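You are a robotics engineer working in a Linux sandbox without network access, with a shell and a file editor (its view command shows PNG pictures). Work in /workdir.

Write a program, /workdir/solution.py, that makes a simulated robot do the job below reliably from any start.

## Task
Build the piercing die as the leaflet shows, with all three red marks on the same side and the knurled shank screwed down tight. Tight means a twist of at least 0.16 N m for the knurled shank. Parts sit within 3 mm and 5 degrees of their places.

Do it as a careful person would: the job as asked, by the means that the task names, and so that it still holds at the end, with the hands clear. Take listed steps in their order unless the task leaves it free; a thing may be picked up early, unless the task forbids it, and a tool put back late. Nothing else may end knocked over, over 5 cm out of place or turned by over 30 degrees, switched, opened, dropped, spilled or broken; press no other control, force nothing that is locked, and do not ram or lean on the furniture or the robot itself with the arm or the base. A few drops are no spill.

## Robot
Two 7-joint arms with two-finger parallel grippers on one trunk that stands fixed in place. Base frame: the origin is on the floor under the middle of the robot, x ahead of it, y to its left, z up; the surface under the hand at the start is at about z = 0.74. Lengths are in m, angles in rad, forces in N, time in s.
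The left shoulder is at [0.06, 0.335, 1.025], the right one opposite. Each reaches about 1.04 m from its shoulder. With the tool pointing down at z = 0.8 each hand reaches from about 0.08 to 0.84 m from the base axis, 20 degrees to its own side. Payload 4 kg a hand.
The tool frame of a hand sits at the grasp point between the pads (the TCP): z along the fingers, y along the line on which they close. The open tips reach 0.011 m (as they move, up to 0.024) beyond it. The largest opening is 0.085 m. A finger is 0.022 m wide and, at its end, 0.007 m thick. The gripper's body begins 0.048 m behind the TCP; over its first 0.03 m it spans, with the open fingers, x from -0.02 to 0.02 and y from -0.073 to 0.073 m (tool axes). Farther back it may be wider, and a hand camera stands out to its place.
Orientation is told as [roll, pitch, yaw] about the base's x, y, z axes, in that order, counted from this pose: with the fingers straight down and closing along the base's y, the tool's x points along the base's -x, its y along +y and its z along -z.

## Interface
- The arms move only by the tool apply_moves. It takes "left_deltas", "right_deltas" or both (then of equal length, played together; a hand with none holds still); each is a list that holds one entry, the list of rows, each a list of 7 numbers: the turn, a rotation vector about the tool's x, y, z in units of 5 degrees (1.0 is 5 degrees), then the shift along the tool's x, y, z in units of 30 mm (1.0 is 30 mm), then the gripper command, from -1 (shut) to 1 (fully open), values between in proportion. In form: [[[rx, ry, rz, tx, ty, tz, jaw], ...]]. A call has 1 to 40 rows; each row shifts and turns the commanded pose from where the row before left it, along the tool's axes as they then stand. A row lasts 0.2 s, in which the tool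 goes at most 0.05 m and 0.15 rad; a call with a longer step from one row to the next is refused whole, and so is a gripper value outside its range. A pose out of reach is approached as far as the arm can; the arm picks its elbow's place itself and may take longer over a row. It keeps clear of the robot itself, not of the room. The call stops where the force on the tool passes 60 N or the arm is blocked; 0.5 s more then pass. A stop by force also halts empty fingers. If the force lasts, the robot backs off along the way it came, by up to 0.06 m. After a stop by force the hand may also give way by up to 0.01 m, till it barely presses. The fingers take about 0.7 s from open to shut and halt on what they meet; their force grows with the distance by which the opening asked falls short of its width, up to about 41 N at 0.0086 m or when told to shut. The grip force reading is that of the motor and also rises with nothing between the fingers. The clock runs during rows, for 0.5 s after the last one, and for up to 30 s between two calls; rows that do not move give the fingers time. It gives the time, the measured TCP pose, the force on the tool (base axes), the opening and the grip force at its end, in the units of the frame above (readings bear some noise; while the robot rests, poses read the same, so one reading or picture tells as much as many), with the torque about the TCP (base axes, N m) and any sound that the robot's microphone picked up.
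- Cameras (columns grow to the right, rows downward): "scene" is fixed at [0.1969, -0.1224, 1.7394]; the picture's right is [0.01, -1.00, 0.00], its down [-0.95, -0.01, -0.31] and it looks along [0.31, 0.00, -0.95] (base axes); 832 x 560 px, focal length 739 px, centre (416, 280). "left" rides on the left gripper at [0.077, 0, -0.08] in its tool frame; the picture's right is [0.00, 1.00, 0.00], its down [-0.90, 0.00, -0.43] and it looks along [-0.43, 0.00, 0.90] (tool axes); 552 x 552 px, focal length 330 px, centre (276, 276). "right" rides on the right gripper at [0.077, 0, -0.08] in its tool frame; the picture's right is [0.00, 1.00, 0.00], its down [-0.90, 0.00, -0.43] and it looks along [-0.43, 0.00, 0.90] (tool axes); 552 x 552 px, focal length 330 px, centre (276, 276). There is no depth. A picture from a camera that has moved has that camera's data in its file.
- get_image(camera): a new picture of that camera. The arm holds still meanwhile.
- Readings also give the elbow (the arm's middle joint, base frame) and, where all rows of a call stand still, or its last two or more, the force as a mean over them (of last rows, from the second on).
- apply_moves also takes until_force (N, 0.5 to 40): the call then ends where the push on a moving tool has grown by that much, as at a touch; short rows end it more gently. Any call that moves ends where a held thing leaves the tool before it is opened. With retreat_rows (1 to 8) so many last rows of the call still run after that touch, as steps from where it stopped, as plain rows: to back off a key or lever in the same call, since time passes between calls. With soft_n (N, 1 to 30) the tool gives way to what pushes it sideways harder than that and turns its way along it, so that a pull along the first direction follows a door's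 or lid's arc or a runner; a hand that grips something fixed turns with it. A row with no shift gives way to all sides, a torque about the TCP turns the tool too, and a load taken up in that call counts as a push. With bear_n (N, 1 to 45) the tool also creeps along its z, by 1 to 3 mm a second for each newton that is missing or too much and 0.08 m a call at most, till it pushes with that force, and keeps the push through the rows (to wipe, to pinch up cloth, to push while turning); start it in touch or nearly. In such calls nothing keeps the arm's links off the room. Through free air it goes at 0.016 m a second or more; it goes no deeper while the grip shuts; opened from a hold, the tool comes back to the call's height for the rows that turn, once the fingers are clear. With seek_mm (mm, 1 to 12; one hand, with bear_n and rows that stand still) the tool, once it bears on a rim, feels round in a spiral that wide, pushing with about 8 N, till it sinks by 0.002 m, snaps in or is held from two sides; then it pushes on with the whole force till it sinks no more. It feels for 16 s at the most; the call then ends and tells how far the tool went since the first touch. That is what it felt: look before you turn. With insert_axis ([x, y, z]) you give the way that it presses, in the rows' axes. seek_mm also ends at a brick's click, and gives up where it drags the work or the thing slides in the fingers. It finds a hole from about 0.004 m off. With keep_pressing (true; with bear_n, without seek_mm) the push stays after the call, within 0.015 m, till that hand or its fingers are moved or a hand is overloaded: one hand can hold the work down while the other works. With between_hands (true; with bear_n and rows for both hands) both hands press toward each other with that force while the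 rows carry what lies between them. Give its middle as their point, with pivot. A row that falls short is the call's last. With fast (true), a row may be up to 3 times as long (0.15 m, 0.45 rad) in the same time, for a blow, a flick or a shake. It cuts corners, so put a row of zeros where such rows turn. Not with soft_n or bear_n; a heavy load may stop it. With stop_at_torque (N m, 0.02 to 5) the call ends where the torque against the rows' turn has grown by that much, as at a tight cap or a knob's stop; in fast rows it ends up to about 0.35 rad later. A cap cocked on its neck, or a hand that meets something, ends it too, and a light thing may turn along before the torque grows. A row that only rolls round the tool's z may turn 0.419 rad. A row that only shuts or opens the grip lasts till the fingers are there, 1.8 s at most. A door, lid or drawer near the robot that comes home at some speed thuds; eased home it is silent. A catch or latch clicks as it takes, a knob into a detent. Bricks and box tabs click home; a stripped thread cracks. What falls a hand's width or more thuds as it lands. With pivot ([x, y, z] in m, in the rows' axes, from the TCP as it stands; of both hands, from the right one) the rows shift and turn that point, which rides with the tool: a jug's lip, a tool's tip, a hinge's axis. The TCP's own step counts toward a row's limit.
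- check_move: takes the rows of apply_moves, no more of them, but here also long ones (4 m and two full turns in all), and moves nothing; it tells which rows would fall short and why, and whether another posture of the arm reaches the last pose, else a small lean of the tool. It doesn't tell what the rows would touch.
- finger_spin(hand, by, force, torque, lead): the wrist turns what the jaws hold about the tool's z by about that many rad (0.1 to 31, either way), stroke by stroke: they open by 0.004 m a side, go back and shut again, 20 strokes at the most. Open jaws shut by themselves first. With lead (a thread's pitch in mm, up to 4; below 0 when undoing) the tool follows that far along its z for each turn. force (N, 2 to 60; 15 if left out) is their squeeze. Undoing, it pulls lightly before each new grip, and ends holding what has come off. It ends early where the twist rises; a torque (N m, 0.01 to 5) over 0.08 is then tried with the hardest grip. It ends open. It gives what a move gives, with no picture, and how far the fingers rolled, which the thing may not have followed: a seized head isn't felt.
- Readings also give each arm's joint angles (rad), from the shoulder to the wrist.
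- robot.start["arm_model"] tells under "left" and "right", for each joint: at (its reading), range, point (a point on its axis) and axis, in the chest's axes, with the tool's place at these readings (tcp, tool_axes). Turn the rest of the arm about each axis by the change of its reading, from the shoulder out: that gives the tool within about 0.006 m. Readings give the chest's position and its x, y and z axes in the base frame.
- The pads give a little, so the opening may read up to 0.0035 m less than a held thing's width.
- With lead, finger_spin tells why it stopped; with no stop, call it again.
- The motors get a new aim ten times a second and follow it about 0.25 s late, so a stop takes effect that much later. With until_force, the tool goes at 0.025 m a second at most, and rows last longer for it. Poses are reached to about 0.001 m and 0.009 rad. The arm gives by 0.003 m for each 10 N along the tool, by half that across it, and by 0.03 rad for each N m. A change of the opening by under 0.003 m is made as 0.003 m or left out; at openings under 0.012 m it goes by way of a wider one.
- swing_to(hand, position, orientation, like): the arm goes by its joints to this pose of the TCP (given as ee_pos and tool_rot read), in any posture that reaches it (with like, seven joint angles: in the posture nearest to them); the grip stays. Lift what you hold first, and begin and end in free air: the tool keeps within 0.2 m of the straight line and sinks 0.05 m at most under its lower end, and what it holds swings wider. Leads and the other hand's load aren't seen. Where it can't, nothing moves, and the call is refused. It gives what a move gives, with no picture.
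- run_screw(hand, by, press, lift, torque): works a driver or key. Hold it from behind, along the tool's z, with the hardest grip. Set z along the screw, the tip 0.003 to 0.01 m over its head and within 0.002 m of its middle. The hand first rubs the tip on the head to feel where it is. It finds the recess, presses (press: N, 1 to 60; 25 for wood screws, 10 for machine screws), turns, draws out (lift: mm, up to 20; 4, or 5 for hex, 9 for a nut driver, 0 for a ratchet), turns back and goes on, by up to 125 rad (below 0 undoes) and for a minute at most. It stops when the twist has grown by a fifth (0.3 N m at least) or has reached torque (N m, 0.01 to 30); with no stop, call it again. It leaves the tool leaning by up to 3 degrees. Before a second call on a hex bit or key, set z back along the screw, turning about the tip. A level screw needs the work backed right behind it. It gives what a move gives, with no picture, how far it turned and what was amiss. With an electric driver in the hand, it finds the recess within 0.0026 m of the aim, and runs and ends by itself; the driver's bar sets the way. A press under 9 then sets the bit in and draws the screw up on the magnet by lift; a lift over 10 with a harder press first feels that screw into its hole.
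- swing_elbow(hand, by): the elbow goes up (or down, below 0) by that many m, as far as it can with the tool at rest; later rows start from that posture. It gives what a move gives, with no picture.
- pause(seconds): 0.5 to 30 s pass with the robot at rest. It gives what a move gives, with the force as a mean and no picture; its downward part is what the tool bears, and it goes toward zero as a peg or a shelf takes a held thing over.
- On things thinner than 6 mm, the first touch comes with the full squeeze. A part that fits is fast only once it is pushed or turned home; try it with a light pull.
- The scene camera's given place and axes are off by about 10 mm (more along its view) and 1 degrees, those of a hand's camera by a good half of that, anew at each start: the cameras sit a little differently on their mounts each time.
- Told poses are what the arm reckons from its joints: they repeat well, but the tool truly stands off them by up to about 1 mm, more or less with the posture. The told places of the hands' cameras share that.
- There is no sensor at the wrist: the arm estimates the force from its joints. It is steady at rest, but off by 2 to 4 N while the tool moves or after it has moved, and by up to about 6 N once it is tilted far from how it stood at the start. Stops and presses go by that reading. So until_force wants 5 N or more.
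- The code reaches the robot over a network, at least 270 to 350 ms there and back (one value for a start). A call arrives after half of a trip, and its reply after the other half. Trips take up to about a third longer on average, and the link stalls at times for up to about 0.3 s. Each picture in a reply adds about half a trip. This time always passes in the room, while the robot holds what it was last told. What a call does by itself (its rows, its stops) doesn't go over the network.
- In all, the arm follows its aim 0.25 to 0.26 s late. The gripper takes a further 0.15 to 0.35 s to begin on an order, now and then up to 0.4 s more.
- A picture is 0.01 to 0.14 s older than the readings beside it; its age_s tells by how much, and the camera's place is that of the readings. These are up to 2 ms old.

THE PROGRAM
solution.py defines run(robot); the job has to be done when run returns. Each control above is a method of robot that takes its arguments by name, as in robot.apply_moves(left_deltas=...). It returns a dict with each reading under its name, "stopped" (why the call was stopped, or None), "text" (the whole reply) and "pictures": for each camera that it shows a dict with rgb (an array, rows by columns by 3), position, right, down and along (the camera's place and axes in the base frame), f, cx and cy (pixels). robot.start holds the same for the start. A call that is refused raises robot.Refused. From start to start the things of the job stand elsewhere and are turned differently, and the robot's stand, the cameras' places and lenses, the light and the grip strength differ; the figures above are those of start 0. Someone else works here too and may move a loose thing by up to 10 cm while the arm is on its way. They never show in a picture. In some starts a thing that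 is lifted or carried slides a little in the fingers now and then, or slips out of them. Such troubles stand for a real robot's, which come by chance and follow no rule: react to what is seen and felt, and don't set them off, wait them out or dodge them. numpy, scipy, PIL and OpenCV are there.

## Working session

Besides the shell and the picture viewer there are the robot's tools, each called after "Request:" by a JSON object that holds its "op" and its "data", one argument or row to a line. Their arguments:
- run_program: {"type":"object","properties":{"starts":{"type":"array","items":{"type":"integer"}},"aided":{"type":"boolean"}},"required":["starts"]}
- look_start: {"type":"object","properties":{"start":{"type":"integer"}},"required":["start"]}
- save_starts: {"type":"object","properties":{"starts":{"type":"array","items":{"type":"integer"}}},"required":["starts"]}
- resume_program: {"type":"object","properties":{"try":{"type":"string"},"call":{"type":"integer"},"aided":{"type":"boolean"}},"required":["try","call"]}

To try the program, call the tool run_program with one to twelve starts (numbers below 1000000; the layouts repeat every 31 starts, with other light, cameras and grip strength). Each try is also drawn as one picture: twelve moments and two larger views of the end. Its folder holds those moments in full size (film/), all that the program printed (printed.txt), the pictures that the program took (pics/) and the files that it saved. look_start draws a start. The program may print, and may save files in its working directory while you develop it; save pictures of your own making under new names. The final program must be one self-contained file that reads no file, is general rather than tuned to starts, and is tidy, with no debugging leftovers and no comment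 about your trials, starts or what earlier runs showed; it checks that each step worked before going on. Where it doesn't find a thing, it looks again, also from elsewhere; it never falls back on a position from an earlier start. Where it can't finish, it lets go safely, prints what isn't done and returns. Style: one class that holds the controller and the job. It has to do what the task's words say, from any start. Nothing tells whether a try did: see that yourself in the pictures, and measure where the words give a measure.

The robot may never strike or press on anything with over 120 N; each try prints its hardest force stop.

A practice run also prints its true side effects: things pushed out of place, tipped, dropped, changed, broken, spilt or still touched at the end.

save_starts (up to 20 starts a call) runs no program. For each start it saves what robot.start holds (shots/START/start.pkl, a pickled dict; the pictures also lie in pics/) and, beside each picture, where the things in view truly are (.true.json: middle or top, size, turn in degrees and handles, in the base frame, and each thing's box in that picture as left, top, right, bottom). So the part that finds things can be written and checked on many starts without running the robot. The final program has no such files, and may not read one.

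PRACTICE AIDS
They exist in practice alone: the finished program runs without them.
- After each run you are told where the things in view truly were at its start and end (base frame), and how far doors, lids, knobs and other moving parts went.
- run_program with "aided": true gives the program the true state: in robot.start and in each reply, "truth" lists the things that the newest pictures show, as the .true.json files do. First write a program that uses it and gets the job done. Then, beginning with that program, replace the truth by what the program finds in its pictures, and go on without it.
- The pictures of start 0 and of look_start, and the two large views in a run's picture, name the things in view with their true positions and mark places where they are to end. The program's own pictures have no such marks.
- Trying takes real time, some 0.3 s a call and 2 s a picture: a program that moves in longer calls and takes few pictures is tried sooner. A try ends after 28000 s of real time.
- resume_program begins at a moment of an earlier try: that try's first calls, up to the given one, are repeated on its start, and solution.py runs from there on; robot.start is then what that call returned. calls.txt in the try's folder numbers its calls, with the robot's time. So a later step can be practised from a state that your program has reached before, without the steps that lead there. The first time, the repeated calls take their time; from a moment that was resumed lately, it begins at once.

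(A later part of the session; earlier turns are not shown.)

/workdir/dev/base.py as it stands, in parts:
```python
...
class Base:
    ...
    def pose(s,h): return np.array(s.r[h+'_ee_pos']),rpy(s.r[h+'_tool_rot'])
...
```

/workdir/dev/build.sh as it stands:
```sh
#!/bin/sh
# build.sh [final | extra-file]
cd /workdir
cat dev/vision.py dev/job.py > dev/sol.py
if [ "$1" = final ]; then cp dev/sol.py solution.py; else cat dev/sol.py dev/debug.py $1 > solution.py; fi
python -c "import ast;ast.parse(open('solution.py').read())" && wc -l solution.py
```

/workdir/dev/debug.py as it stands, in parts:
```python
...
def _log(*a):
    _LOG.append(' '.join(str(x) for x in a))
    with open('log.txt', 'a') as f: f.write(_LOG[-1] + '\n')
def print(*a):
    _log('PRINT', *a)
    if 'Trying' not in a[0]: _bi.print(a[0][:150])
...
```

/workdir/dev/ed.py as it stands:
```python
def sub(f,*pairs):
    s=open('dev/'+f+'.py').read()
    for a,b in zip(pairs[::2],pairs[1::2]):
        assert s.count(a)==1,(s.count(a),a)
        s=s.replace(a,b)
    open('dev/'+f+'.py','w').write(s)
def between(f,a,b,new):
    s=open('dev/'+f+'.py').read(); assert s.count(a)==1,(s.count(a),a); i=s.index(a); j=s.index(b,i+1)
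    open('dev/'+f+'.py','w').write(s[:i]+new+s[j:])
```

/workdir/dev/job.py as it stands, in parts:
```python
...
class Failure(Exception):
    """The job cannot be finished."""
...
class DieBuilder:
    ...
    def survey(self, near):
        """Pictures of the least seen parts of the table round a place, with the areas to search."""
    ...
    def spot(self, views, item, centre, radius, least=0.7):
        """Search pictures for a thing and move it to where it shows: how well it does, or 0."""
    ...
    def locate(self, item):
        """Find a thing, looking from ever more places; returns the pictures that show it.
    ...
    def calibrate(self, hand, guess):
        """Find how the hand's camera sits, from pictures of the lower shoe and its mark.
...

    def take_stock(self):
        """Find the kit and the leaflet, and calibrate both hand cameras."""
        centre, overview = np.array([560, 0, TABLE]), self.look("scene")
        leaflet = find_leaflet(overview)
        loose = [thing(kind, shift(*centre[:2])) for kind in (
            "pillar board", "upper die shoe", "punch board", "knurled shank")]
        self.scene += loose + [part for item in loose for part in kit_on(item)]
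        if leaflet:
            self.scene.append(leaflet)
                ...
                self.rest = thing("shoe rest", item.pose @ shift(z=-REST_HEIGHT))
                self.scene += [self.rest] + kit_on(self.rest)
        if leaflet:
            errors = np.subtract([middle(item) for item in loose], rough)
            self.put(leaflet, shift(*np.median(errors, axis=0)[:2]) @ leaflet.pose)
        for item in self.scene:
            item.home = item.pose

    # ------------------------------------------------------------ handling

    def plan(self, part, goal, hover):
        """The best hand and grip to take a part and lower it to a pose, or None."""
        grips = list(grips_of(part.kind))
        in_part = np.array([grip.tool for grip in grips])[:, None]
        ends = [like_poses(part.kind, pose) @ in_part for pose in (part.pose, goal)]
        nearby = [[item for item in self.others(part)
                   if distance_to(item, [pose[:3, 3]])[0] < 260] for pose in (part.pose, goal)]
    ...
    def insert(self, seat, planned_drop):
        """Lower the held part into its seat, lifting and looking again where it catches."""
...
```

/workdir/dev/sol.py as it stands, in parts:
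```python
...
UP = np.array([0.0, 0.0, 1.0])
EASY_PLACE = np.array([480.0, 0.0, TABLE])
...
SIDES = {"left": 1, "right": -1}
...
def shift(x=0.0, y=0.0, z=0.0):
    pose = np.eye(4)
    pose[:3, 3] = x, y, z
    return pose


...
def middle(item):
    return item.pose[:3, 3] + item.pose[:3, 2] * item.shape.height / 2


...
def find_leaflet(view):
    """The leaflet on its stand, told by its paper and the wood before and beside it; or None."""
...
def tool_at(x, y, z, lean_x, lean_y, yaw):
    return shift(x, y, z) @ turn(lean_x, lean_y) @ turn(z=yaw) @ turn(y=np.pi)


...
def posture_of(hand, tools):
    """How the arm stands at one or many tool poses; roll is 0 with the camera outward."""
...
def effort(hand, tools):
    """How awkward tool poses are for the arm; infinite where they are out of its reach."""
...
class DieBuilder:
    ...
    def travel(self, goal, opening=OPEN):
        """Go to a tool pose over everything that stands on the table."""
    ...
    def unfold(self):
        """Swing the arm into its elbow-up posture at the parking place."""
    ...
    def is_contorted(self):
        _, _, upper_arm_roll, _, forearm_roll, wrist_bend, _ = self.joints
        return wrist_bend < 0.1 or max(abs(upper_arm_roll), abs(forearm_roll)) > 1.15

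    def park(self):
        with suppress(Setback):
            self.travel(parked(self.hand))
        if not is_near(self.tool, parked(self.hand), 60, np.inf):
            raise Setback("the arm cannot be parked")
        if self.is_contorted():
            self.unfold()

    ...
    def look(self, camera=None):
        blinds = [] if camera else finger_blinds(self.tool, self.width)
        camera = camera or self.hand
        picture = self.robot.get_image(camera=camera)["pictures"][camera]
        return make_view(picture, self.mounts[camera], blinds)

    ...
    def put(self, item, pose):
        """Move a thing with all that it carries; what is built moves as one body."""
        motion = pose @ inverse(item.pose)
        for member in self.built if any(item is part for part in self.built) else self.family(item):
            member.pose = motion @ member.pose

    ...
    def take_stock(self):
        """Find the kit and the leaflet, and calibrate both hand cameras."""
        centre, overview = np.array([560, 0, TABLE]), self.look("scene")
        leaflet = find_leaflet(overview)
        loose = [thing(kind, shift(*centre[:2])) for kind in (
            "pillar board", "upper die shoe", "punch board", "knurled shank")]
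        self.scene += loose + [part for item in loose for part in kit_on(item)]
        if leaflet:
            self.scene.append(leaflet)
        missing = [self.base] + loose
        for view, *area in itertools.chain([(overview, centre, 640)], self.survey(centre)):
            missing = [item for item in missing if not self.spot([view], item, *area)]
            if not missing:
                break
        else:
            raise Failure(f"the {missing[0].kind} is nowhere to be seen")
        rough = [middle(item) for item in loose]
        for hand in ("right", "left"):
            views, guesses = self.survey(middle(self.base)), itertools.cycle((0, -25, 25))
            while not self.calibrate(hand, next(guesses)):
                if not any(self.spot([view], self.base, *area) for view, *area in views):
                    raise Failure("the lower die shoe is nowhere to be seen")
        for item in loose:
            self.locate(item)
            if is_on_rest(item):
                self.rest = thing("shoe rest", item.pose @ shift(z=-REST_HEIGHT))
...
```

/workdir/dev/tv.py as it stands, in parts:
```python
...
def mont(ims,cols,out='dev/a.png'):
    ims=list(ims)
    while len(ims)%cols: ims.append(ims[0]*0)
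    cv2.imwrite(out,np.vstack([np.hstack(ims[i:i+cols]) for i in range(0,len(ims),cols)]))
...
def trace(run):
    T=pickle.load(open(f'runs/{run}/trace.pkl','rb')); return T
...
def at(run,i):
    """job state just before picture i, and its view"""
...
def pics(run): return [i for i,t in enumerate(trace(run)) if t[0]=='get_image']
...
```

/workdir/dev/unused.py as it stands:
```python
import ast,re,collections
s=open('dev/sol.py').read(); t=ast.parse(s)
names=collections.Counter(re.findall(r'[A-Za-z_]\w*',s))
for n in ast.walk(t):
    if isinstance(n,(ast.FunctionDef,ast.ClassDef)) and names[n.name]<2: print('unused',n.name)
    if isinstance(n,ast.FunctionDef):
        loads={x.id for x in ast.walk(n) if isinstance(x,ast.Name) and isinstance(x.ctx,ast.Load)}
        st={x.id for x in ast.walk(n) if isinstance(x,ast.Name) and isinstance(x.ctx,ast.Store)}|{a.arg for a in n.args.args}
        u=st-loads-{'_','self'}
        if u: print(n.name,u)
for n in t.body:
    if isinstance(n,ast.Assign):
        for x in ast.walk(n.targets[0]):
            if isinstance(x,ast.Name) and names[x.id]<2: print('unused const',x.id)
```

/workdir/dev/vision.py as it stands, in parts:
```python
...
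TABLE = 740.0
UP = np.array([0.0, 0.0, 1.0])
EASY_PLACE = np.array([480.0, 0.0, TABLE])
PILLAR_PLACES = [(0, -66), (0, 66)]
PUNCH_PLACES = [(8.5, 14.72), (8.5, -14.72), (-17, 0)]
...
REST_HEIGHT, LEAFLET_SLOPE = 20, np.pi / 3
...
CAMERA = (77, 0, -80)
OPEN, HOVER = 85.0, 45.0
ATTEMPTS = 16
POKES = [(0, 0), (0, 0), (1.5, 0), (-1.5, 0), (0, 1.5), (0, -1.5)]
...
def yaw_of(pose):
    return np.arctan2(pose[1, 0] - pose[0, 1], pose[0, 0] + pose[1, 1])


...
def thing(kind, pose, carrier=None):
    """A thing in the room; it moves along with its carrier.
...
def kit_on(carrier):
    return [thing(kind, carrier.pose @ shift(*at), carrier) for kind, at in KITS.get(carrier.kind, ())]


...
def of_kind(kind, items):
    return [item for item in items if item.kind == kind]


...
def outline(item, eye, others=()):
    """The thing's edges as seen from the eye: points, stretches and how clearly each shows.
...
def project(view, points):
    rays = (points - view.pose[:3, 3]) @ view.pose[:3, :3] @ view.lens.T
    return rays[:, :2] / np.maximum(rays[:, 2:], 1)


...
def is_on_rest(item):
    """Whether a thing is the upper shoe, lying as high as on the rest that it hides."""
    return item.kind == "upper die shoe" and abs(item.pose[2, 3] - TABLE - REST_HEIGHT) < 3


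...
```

```bash
cd /workdir; cat > dev/t26.py <<'E'
import sys; sys.path.insert(0,'dev')
from tv import *
for d in sorted(glob.glob('runs/01[67]*')+glob.glob('runs/02[35]*')):
    run=d[5:]
    try: T=trace(run)
    except Exception as e: continue
    st=T[pics(run)[-1]][3]; L=of_kind('leaflet',st['scene']); p=T[0][2]['pictures']['scene']
    print(run,np.round(p['position'],2),[(l.pose[:3,3].round(),np.degrees(yaw_of(l.pose)).round()) for l in L])
E
python dev/t26.py
```

```text
016_start34 [0.51 0.37 1.75] []
016_start37 [ 0.51 -0.57  1.38] [(array([1032.,  111.,  863.]), np.float64(9.0))]
016_start39 [0.31 0.   1.76] [(array([925.,  52., 863.]), np.float64(9.0))]
016_start48 [0.57 0.2  1.8 ] [(array([1047.,  -43.,  863.]), np.float64(-14.0))]
016_start54 [0.1  0.68 1.37] []
016_start56 [ 0.46 -0.55  1.87] [(array([1045.,  -23.,  863.]), np.float64(0.0))]
016_start57 [ 0.36 -0.67  1.5 ] [(array([879.,  31., 863.]), np.float64(9.0))]
016_start61 [ 0.49 -0.36  1.69] [(array([999., -54., 863.]), np.float64(-5.0))]
017_start33 [0.37 0.01 1.8 ] [(array([ 930., -102.,  863.]), np.float64(-9.0))]
017_start35 [ 0.29 -0.61  1.55] []
017_start36 [0.38 0.67 1.34] [(array([892., -10., 863.]), np.float64(-21.0))]
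017_start38 [0.44 0.66 1.34] [(array([ 952., -156.,  863.]), np.float64(-11.0))]
017_start40 [ 0.22 -0.83  1.26] [(array([ 890., -171.,  863.]), np.float64(11.0))]
017_start41 [0.32 0.03 1.74] [(array([938.,  82., 863.]), np.float64(-7.0))]
023_start45 [0.21 0.69 1.15] []
023_start46 [ 0.5  -0.16  1.77] [(array([999.,  -2., 863.]), np.float64(5.0))]
023_start49 [ 0.34 -0.65  1.5 ] [(array([867., -94., 863.]), np.float64(-5.0))]
023_start50 [0.33 0.07 1.76] [(array([884., 113., 863.]), np.float64(-9.0))]
023_start51 [ 0.4 -0.9  1.7] []
023_start55 [ 0.22 -0.08  1.74] [(array([835., -59., 863.]), np.float64(0.0))]
025_start62 [ 0.36 -0.84  1.44] [(array([ 844., -200.,  863.]), np.float64(7.0))]
025_start63 [ 0.34 -0.68  1.28] []
025_start64 [0.36 0.05 1.79] [(array([935., -97., 863.]), np.float64(-11.0))]
025_start65 [ 0.21 -0.73  1.16] []
025_start66 [ 0.21 -0.1   1.71] [(array([892., -27., 863.]), np.float64(11.0))]
025_start67 [0.52 0.77 1.16] []
025_start68 [0.56 0.02 1.73] [(array([1036.,  117.,  863.]), np.float64(9.0))]
025_start69 [0.39 0.08 1.84] [(array([ 937., -133.,  863.]), np.float64(-11.0))]
025_start70 [0.26 0.02 1.74] [(array([928.,  50., 863.]), np.float64(9.0))]
025_start71 [ 0.33 -0.17  1.77] [(array([ 871., -134.,  863.]), np.float64(9.0))]
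```

```bash
cd /workdir; cat > dev/e.py <<'E'
import sys; sys.path.insert(0,'dev')
from ed import *
sub('job','''        leaflet = find_leaflet(overview)
''','''        self.travel(tool_at(*EASY_PLACE + 320 * UP, 0, -0.85, np.pi))
        leaflet = find_leaflet(self.look()) or find_leaflet(overview)
''','''        rough = [middle(item) for item in loose]
''','','''        if leaflet:
            errors = np.subtract([middle(item) for item in loose], rough)
            self.put(leaflet, shift(*np.median(errors, axis=0)[:2]) @ leaflet.pose)
''','')
E
python dev/e.py; cat > dev/x7.py <<'E'
def _main(j):
    for j.hand in SIDES:
        j.unfold(); j.park()
    j.look('scene')
    j.travel(tool_at(*EASY_PLACE + 320 * UP, 0, -0.85, np.pi)); j.look(); _log(j.joints, j.is_contorted())
E
sh dev/build.sh dev/x7.py; python -c "
import sys; sys.path.insert(0,'dev')
from sol import *
for l in (.5,.6,.7,.85):
  t=tool_at(*EASY_PLACE + 320 * UP, 0, -l, np.pi); print(posture_of('right',t),effort('right',t), t[:3,2])"
```

```text
1874 solution.py
namespace(stretch=np.float64(529.1616243427278), bearing=np.float64(0.889504992012201), bend=np.float64(0.9894526286197839), roll=np.float64(-0.8895049920122009), lean=np.float64(0.49999999999999967)) 1.1316487652325842 [ 4.79425539e-01  1.49975978e-32 -8.77582562e-01]
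namespace(stretch=np.float64(506.6807632659611), bearing=np.float64(0.9388700929705294), bend=np.float64(0.9184271860397227), roll=np.float64(-0.9388700929705296), lean=np.float64(0.5999999999999998)) 1.4152590820589788 [ 5.64642473e-01  1.49975978e-32 -8.25335615e-01]
namespace(stretch=np.float64(484.48616250566283), bearing=np.float64(0.9884332414113871), bend=np.float64(0.8703297881640084), roll=np.float64(-0.9884332414113874), lean=np.float64(0.6999999999999997)) 1.71908001090908 [ 6.44217687e-01  1.49975978e-32 -7.64842187e-01]
namespace(stretch=np.float64(452.3504229325146), bearing=np.float64(1.0605836609545278), bend=np.float64(0.8510014723637732), roll=np.float64(-1.0605836609545278), lean=np.float64(0.8499999999999999)) 2.212493508075348 [ 7.51280405e-01  1.49975978e-32 -6.59983146e-01]
```

Request:
{"op": "run_program", "data": {
  "starts": [1,3,4,5,14,20,23,0,6,24],
  "aided": true
}}

```text
start 1: the program ran to its end; ended at 23 s after 7 calls; force stops 0; side effects: none; picture: runs/026_start1/film.png
truly, at the start (base frame, m): guide pillar middle [0.536, 0.444, 0.806], turned -69.0 degrees; die spring middle [0.583, 0.321, 0.789], turned -69.0 degrees; guide bush middle [0.473, 0.42, 0.774], turned -69.0 degrees; guide pillar middle [0.557, 0.388, 0.806], turned -69.0 degrees; die spring middle [0.519, 0.297, 0.789], turned -69.0 degrees; guide bush middle [0.496, 0.357, 0.774], turned -69.0 degrees; die block middle [0.533, -0.08, 0.774], turned -87.0 degrees; die insert middle [0.598, -0.061, 0.774], turned -87.0 degrees; piercing punch middle [0.646, -0.058, 0.77], turned -87.0 degrees; die insert middle [0.601, -0.109, 0.774], turned -87.0 degrees; piercing punch middle [0.648, -0.106, 0.77], turned -87.0 degrees; die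 insert middle [0.603, -0.157, 0.774], turned -87.0 degrees; piercing punch middle [0.651, -0.154, 0.77], turned -87.0 degrees; upper die shoe middle [0.72, 0.183, 0.77], turned -88.0 degrees; knurled shank middle [0.442, -0.25, 0.762], turned 124.0 degrees; pillar board middle [0.529, 0.367, 0.75], turned -69.0 degrees
truly, at the end (base frame, m): guide pillar middle [0.536, 0.444, 0.806], turned -69.0 degrees; die spring middle [0.583, 0.321, 0.789], turned -69.0 degrees; guide bush middle [0.473, 0.42, 0.774], turned -69.0 degrees; guide pillar middle [0.557, 0.388, 0.806], turned -69.0 degrees; die spring middle [0.519, 0.297, 0.789], turned -69.0 degrees; guide bush middle [0.496, 0.357, 0.774], turned -69.0 degrees; die block middle [0.533, -0.08, 0.774], turned -87.0 degrees; die insert middle [0.598, -0.061, 0.774], turned -87.0 degrees; piercing punch middle [0.646, -0.058, 0.77], turned -87.0 degrees; die insert middle [0.601, -0.109, 0.774], turned -87.0 degrees; piercing punch middle [0.648, -0.106, 0.77], turned -87.0 degrees; die insert middle [0.603, -0.157, 0.774], turned -87.0 degrees; piercing punch middle [0.651, -0.154, 0.77], turned -87.0 degrees; upper die shoe middle [0.72, 0.183, 0.77], turned -88.0 degrees; knurled shank middle [0.442, -0.25, 0.762], turned 124.0 degrees; pillar board middle [0.529, 0.367, 0.75], turned -69.0 degrees

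start 3: the program ran to its end; ended at 25 s after 7 calls; force stops 0; side effects: none; picture: runs/026_start3/film.png
truly, at the start (base frame, m): guide pillar middle [0.571, 0.342, 0.806], turned -64.0 degrees; die spring middle [0.628, 0.223, 0.789], turned -64.0 degrees; guide bush middle [0.509, 0.313, 0.774], turned -64.0 degrees; guide pillar middle [0.597, 0.288, 0.806], turned -64.0 degrees; die spring middle [0.567, 0.194, 0.789], turned -64.0 degrees; guide bush middle [0.539, 0.252, 0.774], turned -64.0 degrees; die block middle [0.631, -0.204, 0.774], turned -83.0 degrees; die insert middle [0.694, -0.18, 0.774], turned -83.0 degrees; piercing punch middle [0.742, -0.174, 0.77], turned -83.0 degrees; die insert middle [0.7, -0.228, 0.774], turned -83.0 degrees; piercing punch middle [0.748, -0.222, 0.77], turned -83.0 degrees; die insert middle [0.707, -0.276, 0.774], turned -83.0 degrees; piercing punch middle [0.754, -0.269, 0.77], turned -83.0 degrees; upper die shoe middle [0.801, -0.01, 0.77], turned -101.0 degrees; knurled shank middle [0.55, -0.281, 0.769], turned -85.0 degrees; pillar board middle [0.571, 0.264, 0.75], turned -64.0 degrees
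truly, at the end (base frame, m): guide pillar middle [0.571, 0.342, 0.806], turned -64.0 degrees; die spring middle [0.628, 0.223, 0.789], turned -64.0 degrees; guide bush middle [0.509, 0.313, 0.774], turned -64.0 degrees; guide pillar middle [0.597, 0.288, 0.806], turned -64.0 degrees; die spring middle [0.567, 0.194, 0.789], turned -64.0 degrees; guide bush middle [0.539, 0.252, 0.774], turned -64.0 degrees; die block middle [0.631, -0.204, 0.774], turned -83.0 degrees; die insert middle [0.694, -0.18, 0.774], turned -83.0 degrees; piercing punch middle [0.742, -0.174, 0.77], turned -83.0 degrees; die insert middle [0.7, -0.228, 0.774], turned -83.0 degrees; piercing punch middle [0.748, -0.222, 0.77], turned -83.0 degrees; die insert middle [0.707, -0.276, 0.774], turned -83.0 degrees; piercing punch middle [0.754, -0.269, 0.77], turned -83.0 degrees; upper die shoe middle [0.801, -0.01, 0.77], turned -101.0 degrees; knurled shank middle [0.55, -0.281, 0.769], turned -85.0 degrees; lower die shoe middle [0.63, 0.0, 0.754], turned -90.0 degrees

start 4: the program ran to its end; ended at 23 s after 7 calls; force stops 0; side effects: none; picture: runs/026_start4/film.png
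truly, at the start (base frame, m): guide pillar middle [0.574, 0.262, 0.806], turned -82.0 degrees; die spring middle [0.593, 0.131, 0.789], turned -82.0 degrees; guide bush middle [0.507, 0.252, 0.774], turned -82.0 degrees; guide pillar middle [0.583, 0.202, 0.806], turned -82.0 degrees; die spring middle [0.526, 0.121, 0.789], turned -82.0 degrees; guide bush middle [0.516, 0.185, 0.774], turned -82.0 degrees; die block middle [0.519, -0.218, 0.774], turned -86.0 degrees; die insert middle [0.584, -0.198, 0.774], turned -86.0 degrees; piercing punch middle [0.632, -0.195, 0.77], turned -86.0 degrees; die insert middle [0.587, -0.246, 0.774], turned -86.0 degrees; piercing punch middle [0.635, -0.243, 0.77], turned -86.0 degrees; die insert middle [0.591, -0.294, 0.774], turned -86.0 degrees; piercing punch middle [0.639, -0.291, 0.77], turned -86.0 degrees; upper die shoe middle [0.682, -0.026, 0.77], turned -96.0 degrees; knurled shank middle [0.476, -0.439, 0.769], turned -115.0 degrees; pillar board middle [0.55, 0.187, 0.75], turned -82.0 degrees
truly, at the end (base frame, m): guide pillar middle [0.574, 0.262, 0.806], turned -82.0 degrees; die spring middle [0.593, 0.131, 0.789], turned -82.0 degrees; guide bush middle [0.507, 0.252, 0.774], turned -82.0 degrees; guide pillar middle [0.583, 0.202, 0.806], turned -82.0 degrees; die spring middle [0.526, 0.121, 0.789], turned -82.0 degrees; guide bush middle [0.516, 0.185, 0.774], turned -82.0 degrees; die block middle [0.519, -0.218, 0.774], turned -86.0 degrees; die insert middle [0.584, -0.198, 0.774], turned -86.0 degrees; piercing punch middle [0.632, -0.195, 0.77], turned -86.0 degrees; die insert middle [0.587, -0.246, 0.774], turned -86.0 degrees; piercing punch middle [0.635, -0.243, 0.77], turned -86.0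 degrees; die insert middle [0.591, -0.294, 0.774], turned -86.0 degrees; piercing punch middle [0.639, -0.291, 0.77], turned -86.0 degrees; upper die shoe middle [0.682, -0.026, 0.77], turned -96.0 degrees; knurled shank middle [0.476, -0.439, 0.769], turned -115.0 degrees; lower die shoe middle [0.53, -0.05, 0.754], turned -90.0 degrees

start 5: the program ran to its end; ended at 23 s after 7 calls; force stops 0; side effects: none; picture: runs/026_start5/film.png
truly, at the start (base frame, m): guide pillar middle [0.603, 0.199, 0.806], turned -77.0 degrees; die spring middle [0.632, 0.07, 0.789], turned -77.0 degrees; guide bush middle [0.537, 0.183, 0.774], turned -77.0 degrees; guide pillar middle [0.617, 0.14, 0.806], turned -77.0 degrees; die spring middle [0.566, 0.055, 0.789], turned -77.0 degrees; guide bush middle [0.552, 0.117, 0.774], turned -77.0 degrees; die block middle [0.607, -0.329, 0.774], turned -72.0 degrees; die insert middle [0.665, -0.294, 0.774], turned -72.0 degrees; piercing punch middle [0.71, -0.279, 0.77], turned -72.0 degrees; die insert middle [0.68, -0.339, 0.774], turned -72.0 degrees; piercing punch middle [0.726, -0.324, 0.77], turned -72.0 degrees; die insert middle [0.695, -0.385, 0.774], turned -72.0 degrees; piercing punch middle [0.741, -0.37, 0.77], turned -72.0 degrees; upper die shoe middle [0.69, -0.122, 0.77], turned -92.0 degrees; knurled shank middle [0.437, -0.255, 0.769], turned 54.0 degrees; pillar board middle [0.586, 0.123, 0.75], turned -77.0 degrees
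truly, at the end (base frame, m): guide pillar middle [0.603, 0.199, 0.806], turned -77.0 degrees; die spring middle [0.632, 0.07, 0.789], turned -77.0 degrees; guide bush middle [0.537, 0.183, 0.774], turned -77.0 degrees; guide pillar middle [0.617, 0.14, 0.806], turned -77.0 degrees; die spring middle [0.566, 0.055, 0.789], turned -77.0 degrees; guide bush middle [0.552, 0.117, 0.774], turned -77.0 degrees; die block middle [0.607, -0.329, 0.774], turned -72.0 degrees; die insert middle [0.665, -0.294, 0.774], turned -72.0 degrees; piercing punch middle [0.71, -0.279, 0.77], turned -72.0 degrees; die insert middle [0.68, -0.339, 0.774], turned -72.0 degrees; piercing punch middle [0.726, -0.324, 0.77], turned -72.0 degrees; die insert middle [0.695, -0.385, 0.774], turned -72.0 degrees; piercing punch middle [0.741, -0.37, 0.77], turned -72.0 degrees; upper die shoe middle [0.69, -0.122, 0.77], turned -92.0 degrees; knurled shank middle [0.437, -0.255, 0.769], turned 54.0 degrees; lower die shoe middle [0.58, -0.1, 0.754], turned -90.0 degrees

start 14: the program ran to its end; ended at 23 s after 7 calls; force stops 0; side effects: none; picture: runs/026_start14/film.png
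truly, at the start (base frame, m): guide pillar middle [0.625, 0.241, 0.806], turned -126.0 degrees; die spring middle [0.548, 0.134, 0.789], turned -126.0 degrees; guide bush middle [0.57, 0.281, 0.774], turned -126.0 degrees; guide pillar middle [0.59, 0.192, 0.806], turned -126.0 degrees; die spring middle [0.493, 0.174, 0.789], turned -126.0 degrees; guide bush middle [0.53, 0.226, 0.774], turned -126.0 degrees; die block middle [0.604, -0.235, 0.774], turned -99.0 degrees; die insert middle [0.672, -0.231, 0.774], turned -99.0 degrees; piercing punch middle [0.719, -0.239, 0.77], turned -99.0 degrees; die insert middle [0.664, -0.279, 0.774], turned -99.0 degrees; piercing punch middle [0.711, -0.287, 0.77], turned -99.0 degrees; die insert middle [0.656, -0.326, 0.774], turned -99.0 degrees; piercing punch middle [0.703, -0.334, 0.77], turned -99.0 degrees; upper die shoe middle [0.748, -0.048, 0.77], turned -88.0 degrees; knurled shank middle [0.497, -0.443, 0.762], turned -95.0 degrees; pillar board middle [0.556, 0.204, 0.75], turned -126.0 degrees
truly, at the end (base frame, m): guide pillar middle [0.625, 0.241, 0.806], turned -126.0 degrees; die spring middle [0.548, 0.134, 0.789], turned -126.0 degrees; guide bush middle [0.57, 0.281, 0.774], turned -126.0 degrees; guide pillar middle [0.59, 0.192, 0.806], turned -126.0 degrees; die spring middle [0.493, 0.174, 0.789], turned -126.0 degrees; guide bush middle [0.53, 0.226, 0.774], turned -126.0 degrees; die block middle [0.604, -0.235, 0.774], turned -99.0 degrees; die insert middle [0.672, -0.231, 0.774], turned -99.0 degrees; piercing punch middle [0.719, -0.239, 0.77], turned -99.0 degrees; die insert middle [0.664, -0.279, 0.774], turned -99.0 degrees; piercing punch middle [0.711, -0.287, 0.77], turned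 -99.0 degrees; die insert middle [0.656, -0.326, 0.774], turned -99.0 degrees; piercing punch middle [0.703, -0.334, 0.77], turned -99.0 degrees; upper die shoe middle [0.748, -0.048, 0.77], turned -88.0 degrees; knurled shank middle [0.497, -0.443, 0.762], turned -95.0 degrees; lower die shoe middle [0.63, -0.05, 0.754], turned -90.0 degrees

start 20: the program ran to its end; ended at 24 s after 7 calls; force stops 0; side effects: none; picture: runs/026_start20/film.png
truly, at the start (base frame, m): guide pillar middle [0.538, 0.271, 0.806], turned -126.0 degrees; die spring middle [0.461, 0.164, 0.789], turned -126.0 degrees; guide bush middle [0.483, 0.311, 0.774], turned -126.0 degrees; guide pillar middle [0.503, 0.223, 0.806], turned -126.0 degrees; die spring middle [0.406, 0.204, 0.789], turned -126.0 degrees; guide bush middle [0.443, 0.256, 0.774], turned -126.0 degrees; die block middle [0.573, -0.186, 0.774], turned -83.0 degrees; die insert middle [0.636, -0.163, 0.774], turned -83.0 degrees; piercing punch middle [0.684, -0.157, 0.77], turned -83.0 degrees; die insert middle [0.642, -0.211, 0.774], turned -83.0 degrees; piercing punch middle [0.69, -0.205, 0.77], turned -83.0 degrees; die insert middle [0.648, -0.259, 0.774], turned -83.0 degrees; piercing punch middle [0.696, -0.253, 0.77], turned -83.0 degrees; upper die shoe middle [0.694, 0.06, 0.77], turned -85.0 degrees; knurled shank middle [0.476, -0.045, 0.769], turned -85.0 degrees; pillar board middle [0.469, 0.234, 0.75], turned -126.0 degrees
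truly, at the end (base frame, m): guide pillar middle [0.538, 0.271, 0.806], turned -126.0 degrees; die spring middle [0.461, 0.164, 0.789], turned -126.0 degrees; guide bush middle [0.483, 0.311, 0.774], turned -126.0 degrees; guide pillar middle [0.503, 0.223, 0.806], turned -126.0 degrees; die spring middle [0.406, 0.204, 0.789], turned -126.0 degrees; guide bush middle [0.443, 0.256, 0.774], turned -126.0 degrees; die block middle [0.573, -0.186, 0.774], turned -83.0 degrees; die insert middle [0.636, -0.163, 0.774], turned -83.0 degrees; piercing punch middle [0.684, -0.157, 0.77], turned -83.0 degrees; die insert middle [0.642, -0.211, 0.774], turned -83.0 degrees; piercing punch middle [0.69, -0.205, 0.77], turned -83.0 degrees; die insert middle [0.648, -0.259, 0.774], turned -83.0 degrees; piercing punch middle [0.696, -0.253, 0.77], turned -83.0 degrees; upper die shoe middle [0.694, 0.06, 0.77], turned -85.0 degrees; knurled shank middle [0.476, -0.045, 0.769], turned -85.0 degrees; lower die shoe middle [0.58, 0.0, 0.754], turned -90.0 degrees

start 23: the program ran to its end; ended at 23 s after 7 calls; force stops 0; side effects: none; picture: runs/026_start23/film.png
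truly, at the start (base frame, m): guide pillar middle [0.498, 0.408, 0.806], turned -60.0 degrees; die spring middle [0.563, 0.293, 0.789], turned -60.0 degrees; guide bush middle [0.439, 0.374, 0.774], turned -60.0 degrees; guide pillar middle [0.527, 0.355, 0.806], turned -60.0 degrees; die spring middle [0.504, 0.259, 0.789], turned -60.0 degrees; guide bush middle [0.472, 0.315, 0.774], turned -60.0 degrees; die block middle [0.573, -0.084, 0.774], turned -118.0 degrees; die insert middle [0.638, -0.102, 0.774], turned -118.0 degrees; piercing punch middle [0.681, -0.124, 0.77], turned -118.0 degrees; die insert middle [0.616, -0.144, 0.774], turned -118.0 degrees; piercing punch middle [0.658, -0.167, 0.77], turned -118.0 degrees; die insert middle [0.593, -0.186, 0.774], turned -118.0 degrees; piercing punch middle [0.635, -0.209, 0.77], turned -118.0 degrees; upper die shoe middle [0.686, 0.14, 0.77], turned -95.0 degrees; knurled shank middle [0.483, -0.121, 0.764], turned 50.0 degrees; pillar board middle [0.503, 0.33, 0.75], turned -60.0 degrees
truly, at the end (base frame, m): guide pillar middle [0.498, 0.408, 0.806], turned -60.0 degrees; die spring middle [0.563, 0.293, 0.789], turned -60.0 degrees; guide bush middle [0.439, 0.374, 0.774], turned -60.0 degrees; guide pillar middle [0.527, 0.355, 0.806], turned -60.0 degrees; die spring middle [0.504, 0.259, 0.789], turned -60.0 degrees; guide bush middle [0.472, 0.315, 0.774], turned -60.0 degrees; die block middle [0.573, -0.084, 0.774], turned -118.0 degrees; die insert middle [0.638, -0.102, 0.774], turned -118.0 degrees; piercing punch middle [0.681, -0.124, 0.77], turned -118.0 degrees; die insert middle [0.616, -0.144, 0.774], turned -118.0 degrees; piercing punch middle [0.658, -0.167, 0.77], turned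 -118.0 degrees; die insert middle [0.593, -0.186, 0.774], turned -118.0 degrees; piercing punch middle [0.635, -0.209, 0.77], turned -118.0 degrees; upper die shoe middle [0.686, 0.14, 0.77], turned -95.0 degrees; knurled shank middle [0.483, -0.121, 0.764], turned 50.0 degrees; pillar board middle [0.503, 0.33, 0.75], turned -60.0 degrees

start 0: the program ran to its end; ended at 23 s after 7 calls; force stops 0; side effects: none; picture: runs/026_start0/film.png
truly, at the start (base frame, m): guide pillar middle [0.497, 0.197, 0.806], turned -100.0 degrees; die spring middle [0.473, 0.067, 0.789], turned -100.0 degrees; guide bush middle [0.43, 0.209, 0.774], turned -100.0 degrees; guide pillar middle [0.486, 0.138, 0.806], turned -100.0 degrees; die spring middle [0.406, 0.079, 0.789], turned -100.0 degrees; guide bush middle [0.418, 0.142, 0.774], turned -100.0 degrees; die block middle [0.461, -0.261, 0.774], turned -97.0 degrees; die insert middle [0.528, -0.255, 0.774], turned -97.0 degrees; piercing punch middle [0.576, -0.26, 0.77], turned -97.0 degrees; die insert middle [0.522, -0.302, 0.774], turned -97.0 degrees; piercing punch middle [0.57, -0.308, 0.77], turned -97.0 degrees; die insert middle [0.516, -0.35, 0.774], turned -97.0 degrees; piercing punch middle [0.564, -0.356, 0.77], turned -97.0 degrees; upper die shoe middle [0.666, -0.05, 0.77], turned -113.0 degrees; knurled shank middle [0.511, -0.51, 0.769], turned 22.0 degrees; pillar board middle [0.451, 0.134, 0.75], turned -100.0 degrees
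truly, at the end (base frame, m): guide pillar middle [0.497, 0.197, 0.806], turned -100.0 degrees; die spring middle [0.473, 0.067, 0.789], turned -100.0 degrees; guide bush middle [0.43, 0.209, 0.774], turned -100.0 degrees; guide pillar middle [0.486, 0.138, 0.806], turned -100.0 degrees; die spring middle [0.406, 0.079, 0.789], turned -100.0 degrees; guide bush middle [0.418, 0.142, 0.774], turned -100.0 degrees; die block middle [0.461, -0.261, 0.774], turned -97.0 degrees; die insert middle [0.528, -0.255, 0.774], turned -97.0 degrees; piercing punch middle [0.576, -0.26, 0.77], turned -97.0 degrees; die insert middle [0.522, -0.302, 0.774], turned -97.0 degrees; piercing punch middle [0.57, -0.308, 0.77], turned -97.0 degrees; die insert middle [0.516, -0.35, 0.774], turned -97.0 degrees; piercing punch middle [0.564, -0.356, 0.77], turned -97.0 degrees; upper die shoe middle [0.666, -0.05, 0.77], turned -113.0 degrees; knurled shank middle [0.511, -0.51, 0.769], turned 22.0 degrees; lower die shoe middle [0.53, -0.1, 0.754], turned -90.0 degrees

start 6: the program ran to its end; ended at 24 s after 7 calls; force stops 0; side effects: none; picture: runs/026_start6/film.png
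truly, at the start (base frame, m): guide pillar middle [0.666, 0.406, 0.806], turned -88.0 degrees; die spring middle [0.672, 0.274, 0.789], turned -88.0 degrees; guide bush middle [0.599, 0.403, 0.774], turned -88.0 degrees; guide pillar middle [0.669, 0.346, 0.806], turned -88.0 degrees; die spring middle [0.604, 0.271, 0.789], turned -88.0 degrees; guide bush middle [0.601, 0.335, 0.774], turned -88.0 degrees; die block middle [0.645, -0.073, 0.774], turned -96.0 degrees; die insert middle [0.712, -0.065, 0.774], turned -96.0 degrees; piercing punch middle [0.76, -0.07, 0.77], turned -96.0 degrees; die insert middle [0.707, -0.113, 0.774], turned -96.0 degrees; piercing punch middle [0.755, -0.118, 0.77], turned -96.0 degrees; die insert middle [0.702, -0.161, 0.774], turned -96.0 degrees; piercing punch middle [0.75, -0.166, 0.77], turned -96.0 degrees; upper die shoe middle [0.838, 0.12, 0.77], turned -98.0 degrees; knurled shank middle [0.857, -0.021, 0.769], turned -104.0 degrees; punch board middle [0.689, -0.133, 0.752], turned -96.0 degrees
truly, at the end (base frame, m): guide pillar middle [0.666, 0.406, 0.806], turned -88.0 degrees; die spring middle [0.672, 0.274, 0.789], turned -88.0 degrees; guide bush middle [0.599, 0.403, 0.774], turned -88.0 degrees; guide pillar middle [0.669, 0.346, 0.806], turned -88.0 degrees; die spring middle [0.604, 0.271, 0.789], turned -88.0 degrees; guide bush middle [0.601, 0.335, 0.774], turned -88.0 degrees; die block middle [0.645, -0.073, 0.774], turned -96.0 degrees; die insert middle [0.712, -0.065, 0.774], turned -96.0 degrees; piercing punch middle [0.76, -0.07, 0.77], turned -96.0 degrees; die insert middle [0.707, -0.113, 0.774], turned -96.0 degrees; piercing punch middle [0.755, -0.118, 0.77], turned -96.0 degrees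; die insert middle [0.702, -0.161, 0.774], turned -96.0 degrees; piercing punch middle [0.75, -0.166, 0.77], turned -96.0 degrees; upper die shoe middle [0.838, 0.12, 0.77], turned -98.0 degrees; knurled shank middle [0.857, -0.021, 0.769], turned -104.0 degrees; lower die shoe middle [0.68, 0.1, 0.754], turned -90.0 degrees

start 24: the program ran to its end; ended at 24 s after 8 calls; force stops 0; side effects: none; picture: runs/026_start24/film.png
truly, at the start (base frame, m): guide pillar middle [0.547, 0.229, 0.806], turned -91.0 degrees; die spring middle [0.544, 0.097, 0.789], turned -91.0 degrees; guide bush middle [0.479, 0.231, 0.774], turned -91.0 degrees; guide pillar middle [0.545, 0.169, 0.806], turned -91.0 degrees; die spring middle [0.476, 0.099, 0.789], turned -91.0 degrees; guide bush middle [0.477, 0.163, 0.774], turned -91.0 degrees; die block middle [0.382, -0.292, 0.774], turned -55.0 degrees; die insert middle [0.427, -0.242, 0.774], turned -55.0 degrees; piercing punch middle [0.466, -0.214, 0.77], turned -55.0 degrees; die insert middle [0.455, -0.281, 0.774], turned -55.0 degrees; piercing punch middle [0.494, -0.253, 0.77], turned -55.0 degrees; die insert middle [0.482, -0.32, 0.774], turned -55.0 degrees; piercing punch middle [0.522, -0.292, 0.77], turned -55.0 degrees; upper die shoe middle [0.662, -0.02, 0.77], turned -111.0 degrees; knurled shank middle [0.657, -0.253, 0.769], turned 99.0 degrees; punch board middle [0.454, -0.308, 0.752], turned -55.0 degrees
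truly, at the end (base frame, m): guide pillar middle [0.547, 0.229, 0.806], turned -91.0 degrees; die spring middle [0.544, 0.097, 0.789], turned -91.0 degrees; guide bush middle [0.479, 0.231, 0.774], turned -91.0 degrees; guide pillar middle [0.545, 0.169, 0.806], turned -91.0 degrees; die spring middle [0.476, 0.099, 0.789], turned -91.0 degrees; guide bush middle [0.477, 0.163, 0.774], turned -91.0 degrees; die block middle [0.382, -0.292, 0.774], turned -55.0 degrees; die insert middle [0.427, -0.242, 0.774], turned -55.0 degrees; piercing punch middle [0.466, -0.214, 0.77], turned -55.0 degrees; die insert middle [0.455, -0.281, 0.774], turned -55.0 degrees; piercing punch middle [0.494, -0.253, 0.77], turned -55.0 degrees; die insert middle [0.482, -0.32, 0.774], turned -55.0 degrees; piercing punch middle [0.522, -0.292, 0.77], turned -55.0 degrees; upper die shoe middle [0.662, -0.02, 0.77], turned -111.0 degrees; knurled shank middle [0.657, -0.253, 0.769], turned 99.0 degrees; lower die shoe middle [0.53, -0.05, 0.754], turned -90.0 degrees
```

```bash
cd /workdir; cat > dev/t27.py <<'E'
import sys; sys.path.insert(0,'dev')
from tv import *
ims=[]
for d in sorted(glob.glob('runs/026*')):
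    run=d[5:]; a,b=pics(run); j,s=at(run,a); j,v=at(run,b); t=time.process_time()
    L=[find_leaflet(v),find_leaflet(s)]
    print(run,[l and (l.pose[:3,3].round(),float(np.degrees(yaw_of(l.pose)).round())) for l in L],open(d+'/log.txt').read().split('\n')[-3],'%.1f'%(time.process_time()-t))
    im=v.rgb[...,::-1].copy()
    if L[0]:
        for u in project(v,outline(L[0],v.pose[:3,3])[0]): cv2.circle(im,tuple(map(int,u)),2,(0,255,0),-1)
    ims.append(cv2.resize(im,(380,380),interpolation=cv2.INTER_AREA))
mont(ims,5)
E
python dev/t27.py
```

```text
026_start0 [(array([ 857., -241.,  863.]), 5.0), (array([ 849., -185.,  863.]), 5.0)] [0.618, 0.326, -0.572, 1.843, 1.218, 1.014, -1.834] True 8.0
026_start1 [(array([888., 122., 863.]), 7.0), None] [0.646, 0.323, -0.527, 1.838, 1.204, 0.997, -1.826] True 7.4
026_start14 [(array([942., -60., 863.]), -14.0), (array([958., -44., 863.]), -14.0)] [0.641, 0.326, -0.532, 1.831, 1.201, 1.005, -1.817] True 8.4
026_start20 [(array([934., -60., 863.]), 14.0), (array([ 950., -116.,  863.]), 14.0)] [0.649, 0.326, -0.527, 1.838, 1.206, 1.004, -1.824] True 7.9
026_start23 [(array([849., 135., 863.]), 5.0), (array([865., 119., 863.]), 5.0)] [0.63, 0.326, -0.559, 1.843, 1.216, 1.014, -1.834] True 8.2
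026_start24 [(array([841., -56., 863.]), 0.0), (array([825., -64., 863.]), 0.0)] [0.627, 0.326, -0.555, 1.847, 1.218, 1.005, -1.834] True 8.3
026_start3 [(array([976., -10., 863.]), -7.0), (array([968., -18., 863.]), -7.0)] [0.653, 0.319, -0.513, 1.84, 1.196, 0.99, -1.815] True 8.3
026_start4 [(array([888., -10., 863.]), 9.0), (array([ 911., -127.,  863.]), 11.0)] [0.654, 0.323, -0.51, 1.834, 1.194, 0.99, -1.813] True 8.7
026_start5 [(array([915.,  42., 863.]), -21.0), (array([939.,  34., 863.]), -21.0)] [0.642, 0.319, -0.529, 1.836, 1.194, 0.995, -1.81] True 7.7
026_start6 [(array([1024.,  126.,  863.]), 9.0), (array([1016.,  118.,  863.]), 9.0)] [0.627, 0.323, -0.553, 1.845, 1.21, 1.0, -1.824] True 8.1
```

View /workdir/dev/a.png

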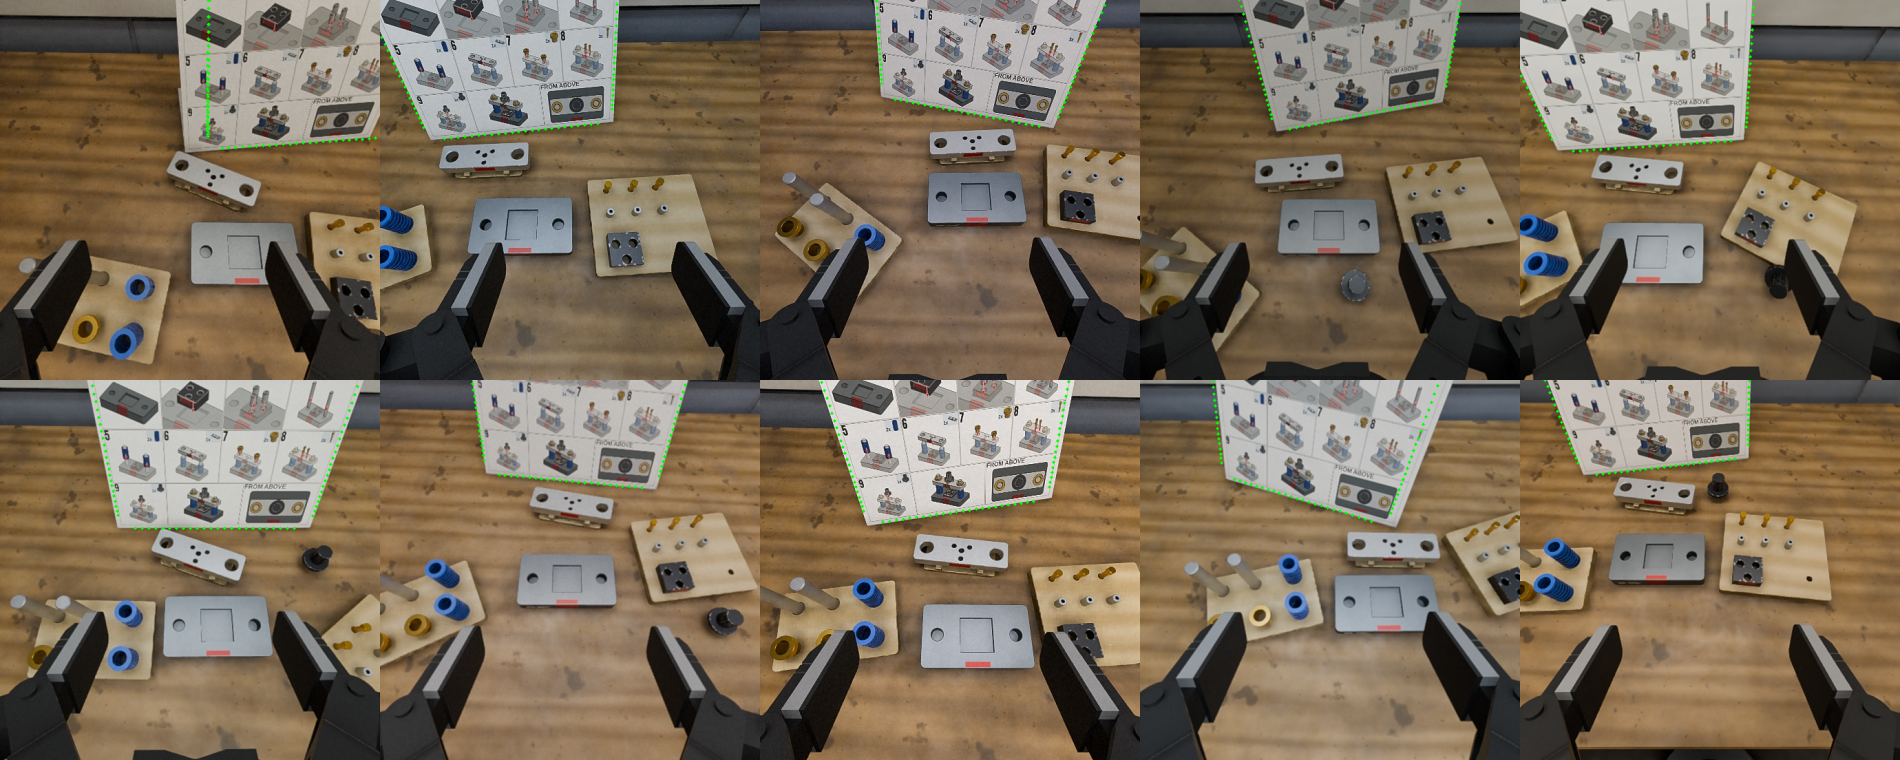

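```bash
cd /workdir; cat > dev/e.py <<'E'
import sys; sys.path.insert(0,'dev')
from ed import *
between('job','    def take_stock(self):','    # ------------------------------------------------------------ handling','''    def get_overview(self, loose):
        """Find the leaflet, the lower shoe and the loose things roughly, from high above."""
        overviews = [self.look("scene")]
        self.travel(tool_at(*LOOKOUT))
        overviews.append(self.look())
        if leaflet := find_leaflet(overviews[1]) or find_leaflet(overviews[0]):
            self.scene.append(leaflet)
        areas = [(view, TABLE_MIDDLE, 640) for view in overviews]
        missing = [self.base] + loose
        for view, *area in itertools.chain(areas, self.survey(TABLE_MIDDLE)):
            missing = [item for item in missing if not self.spot([view], item, *area)]
            if not missing:
                return
        raise Failure(f"the {missing[0].kind} is nowhere to be seen")

    def take_stock(self):
        """Calibrate both hand cameras and find the kit."""
        loose = [thing(kind, shift(*TABLE_MIDDLE[:2])) for kind in (
            "pillar board", "upper die shoe", "punch board", "knurled shank")]
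        self.scene += loose + [part for item in loose for part in kit_on(item)]
        self.get_overview(loose)
        for hand in ("right", "left"):
            views, guesses = self.survey(middle(self.base)), itertools.cycle((0, -25, 25))
            while not self.calibrate(hand, next(guesses)):
                if not any(self.spot([view], self.base, *area) for view, *area in views):
                    raise Failure("the lower die shoe is nowhere to be seen")
        for item in loose:
            self.locate(item)
            if is_on_rest(item):
                self.rest = thing("shoe rest", item.pose @ shift(z=-REST_HEIGHT))
                self.scene += [self.rest] + kit_on(self.rest)
        for item in self.scene:
            item.home = item.pose

''')
sub('vision','''EASY_PLACE = np.array([480.0, 0.0, TABLE])
''','''TABLE_MIDDLE = np.array([560.0, 0.0, TABLE])
EASY_PLACE = np.array([480.0, 0.0, TABLE])
''','''OPEN, HOVER = 85.0, 45.0
''','''LOOKOUT = (420, -40, 1100, 0, -0.8, np.pi)
OPEN, HOVER = 85.0, 45.0
''')
E
python dev/e.py; sh dev/build.sh; python dev/unused.py
```

```text
1875 solution.py
unused __init__
```

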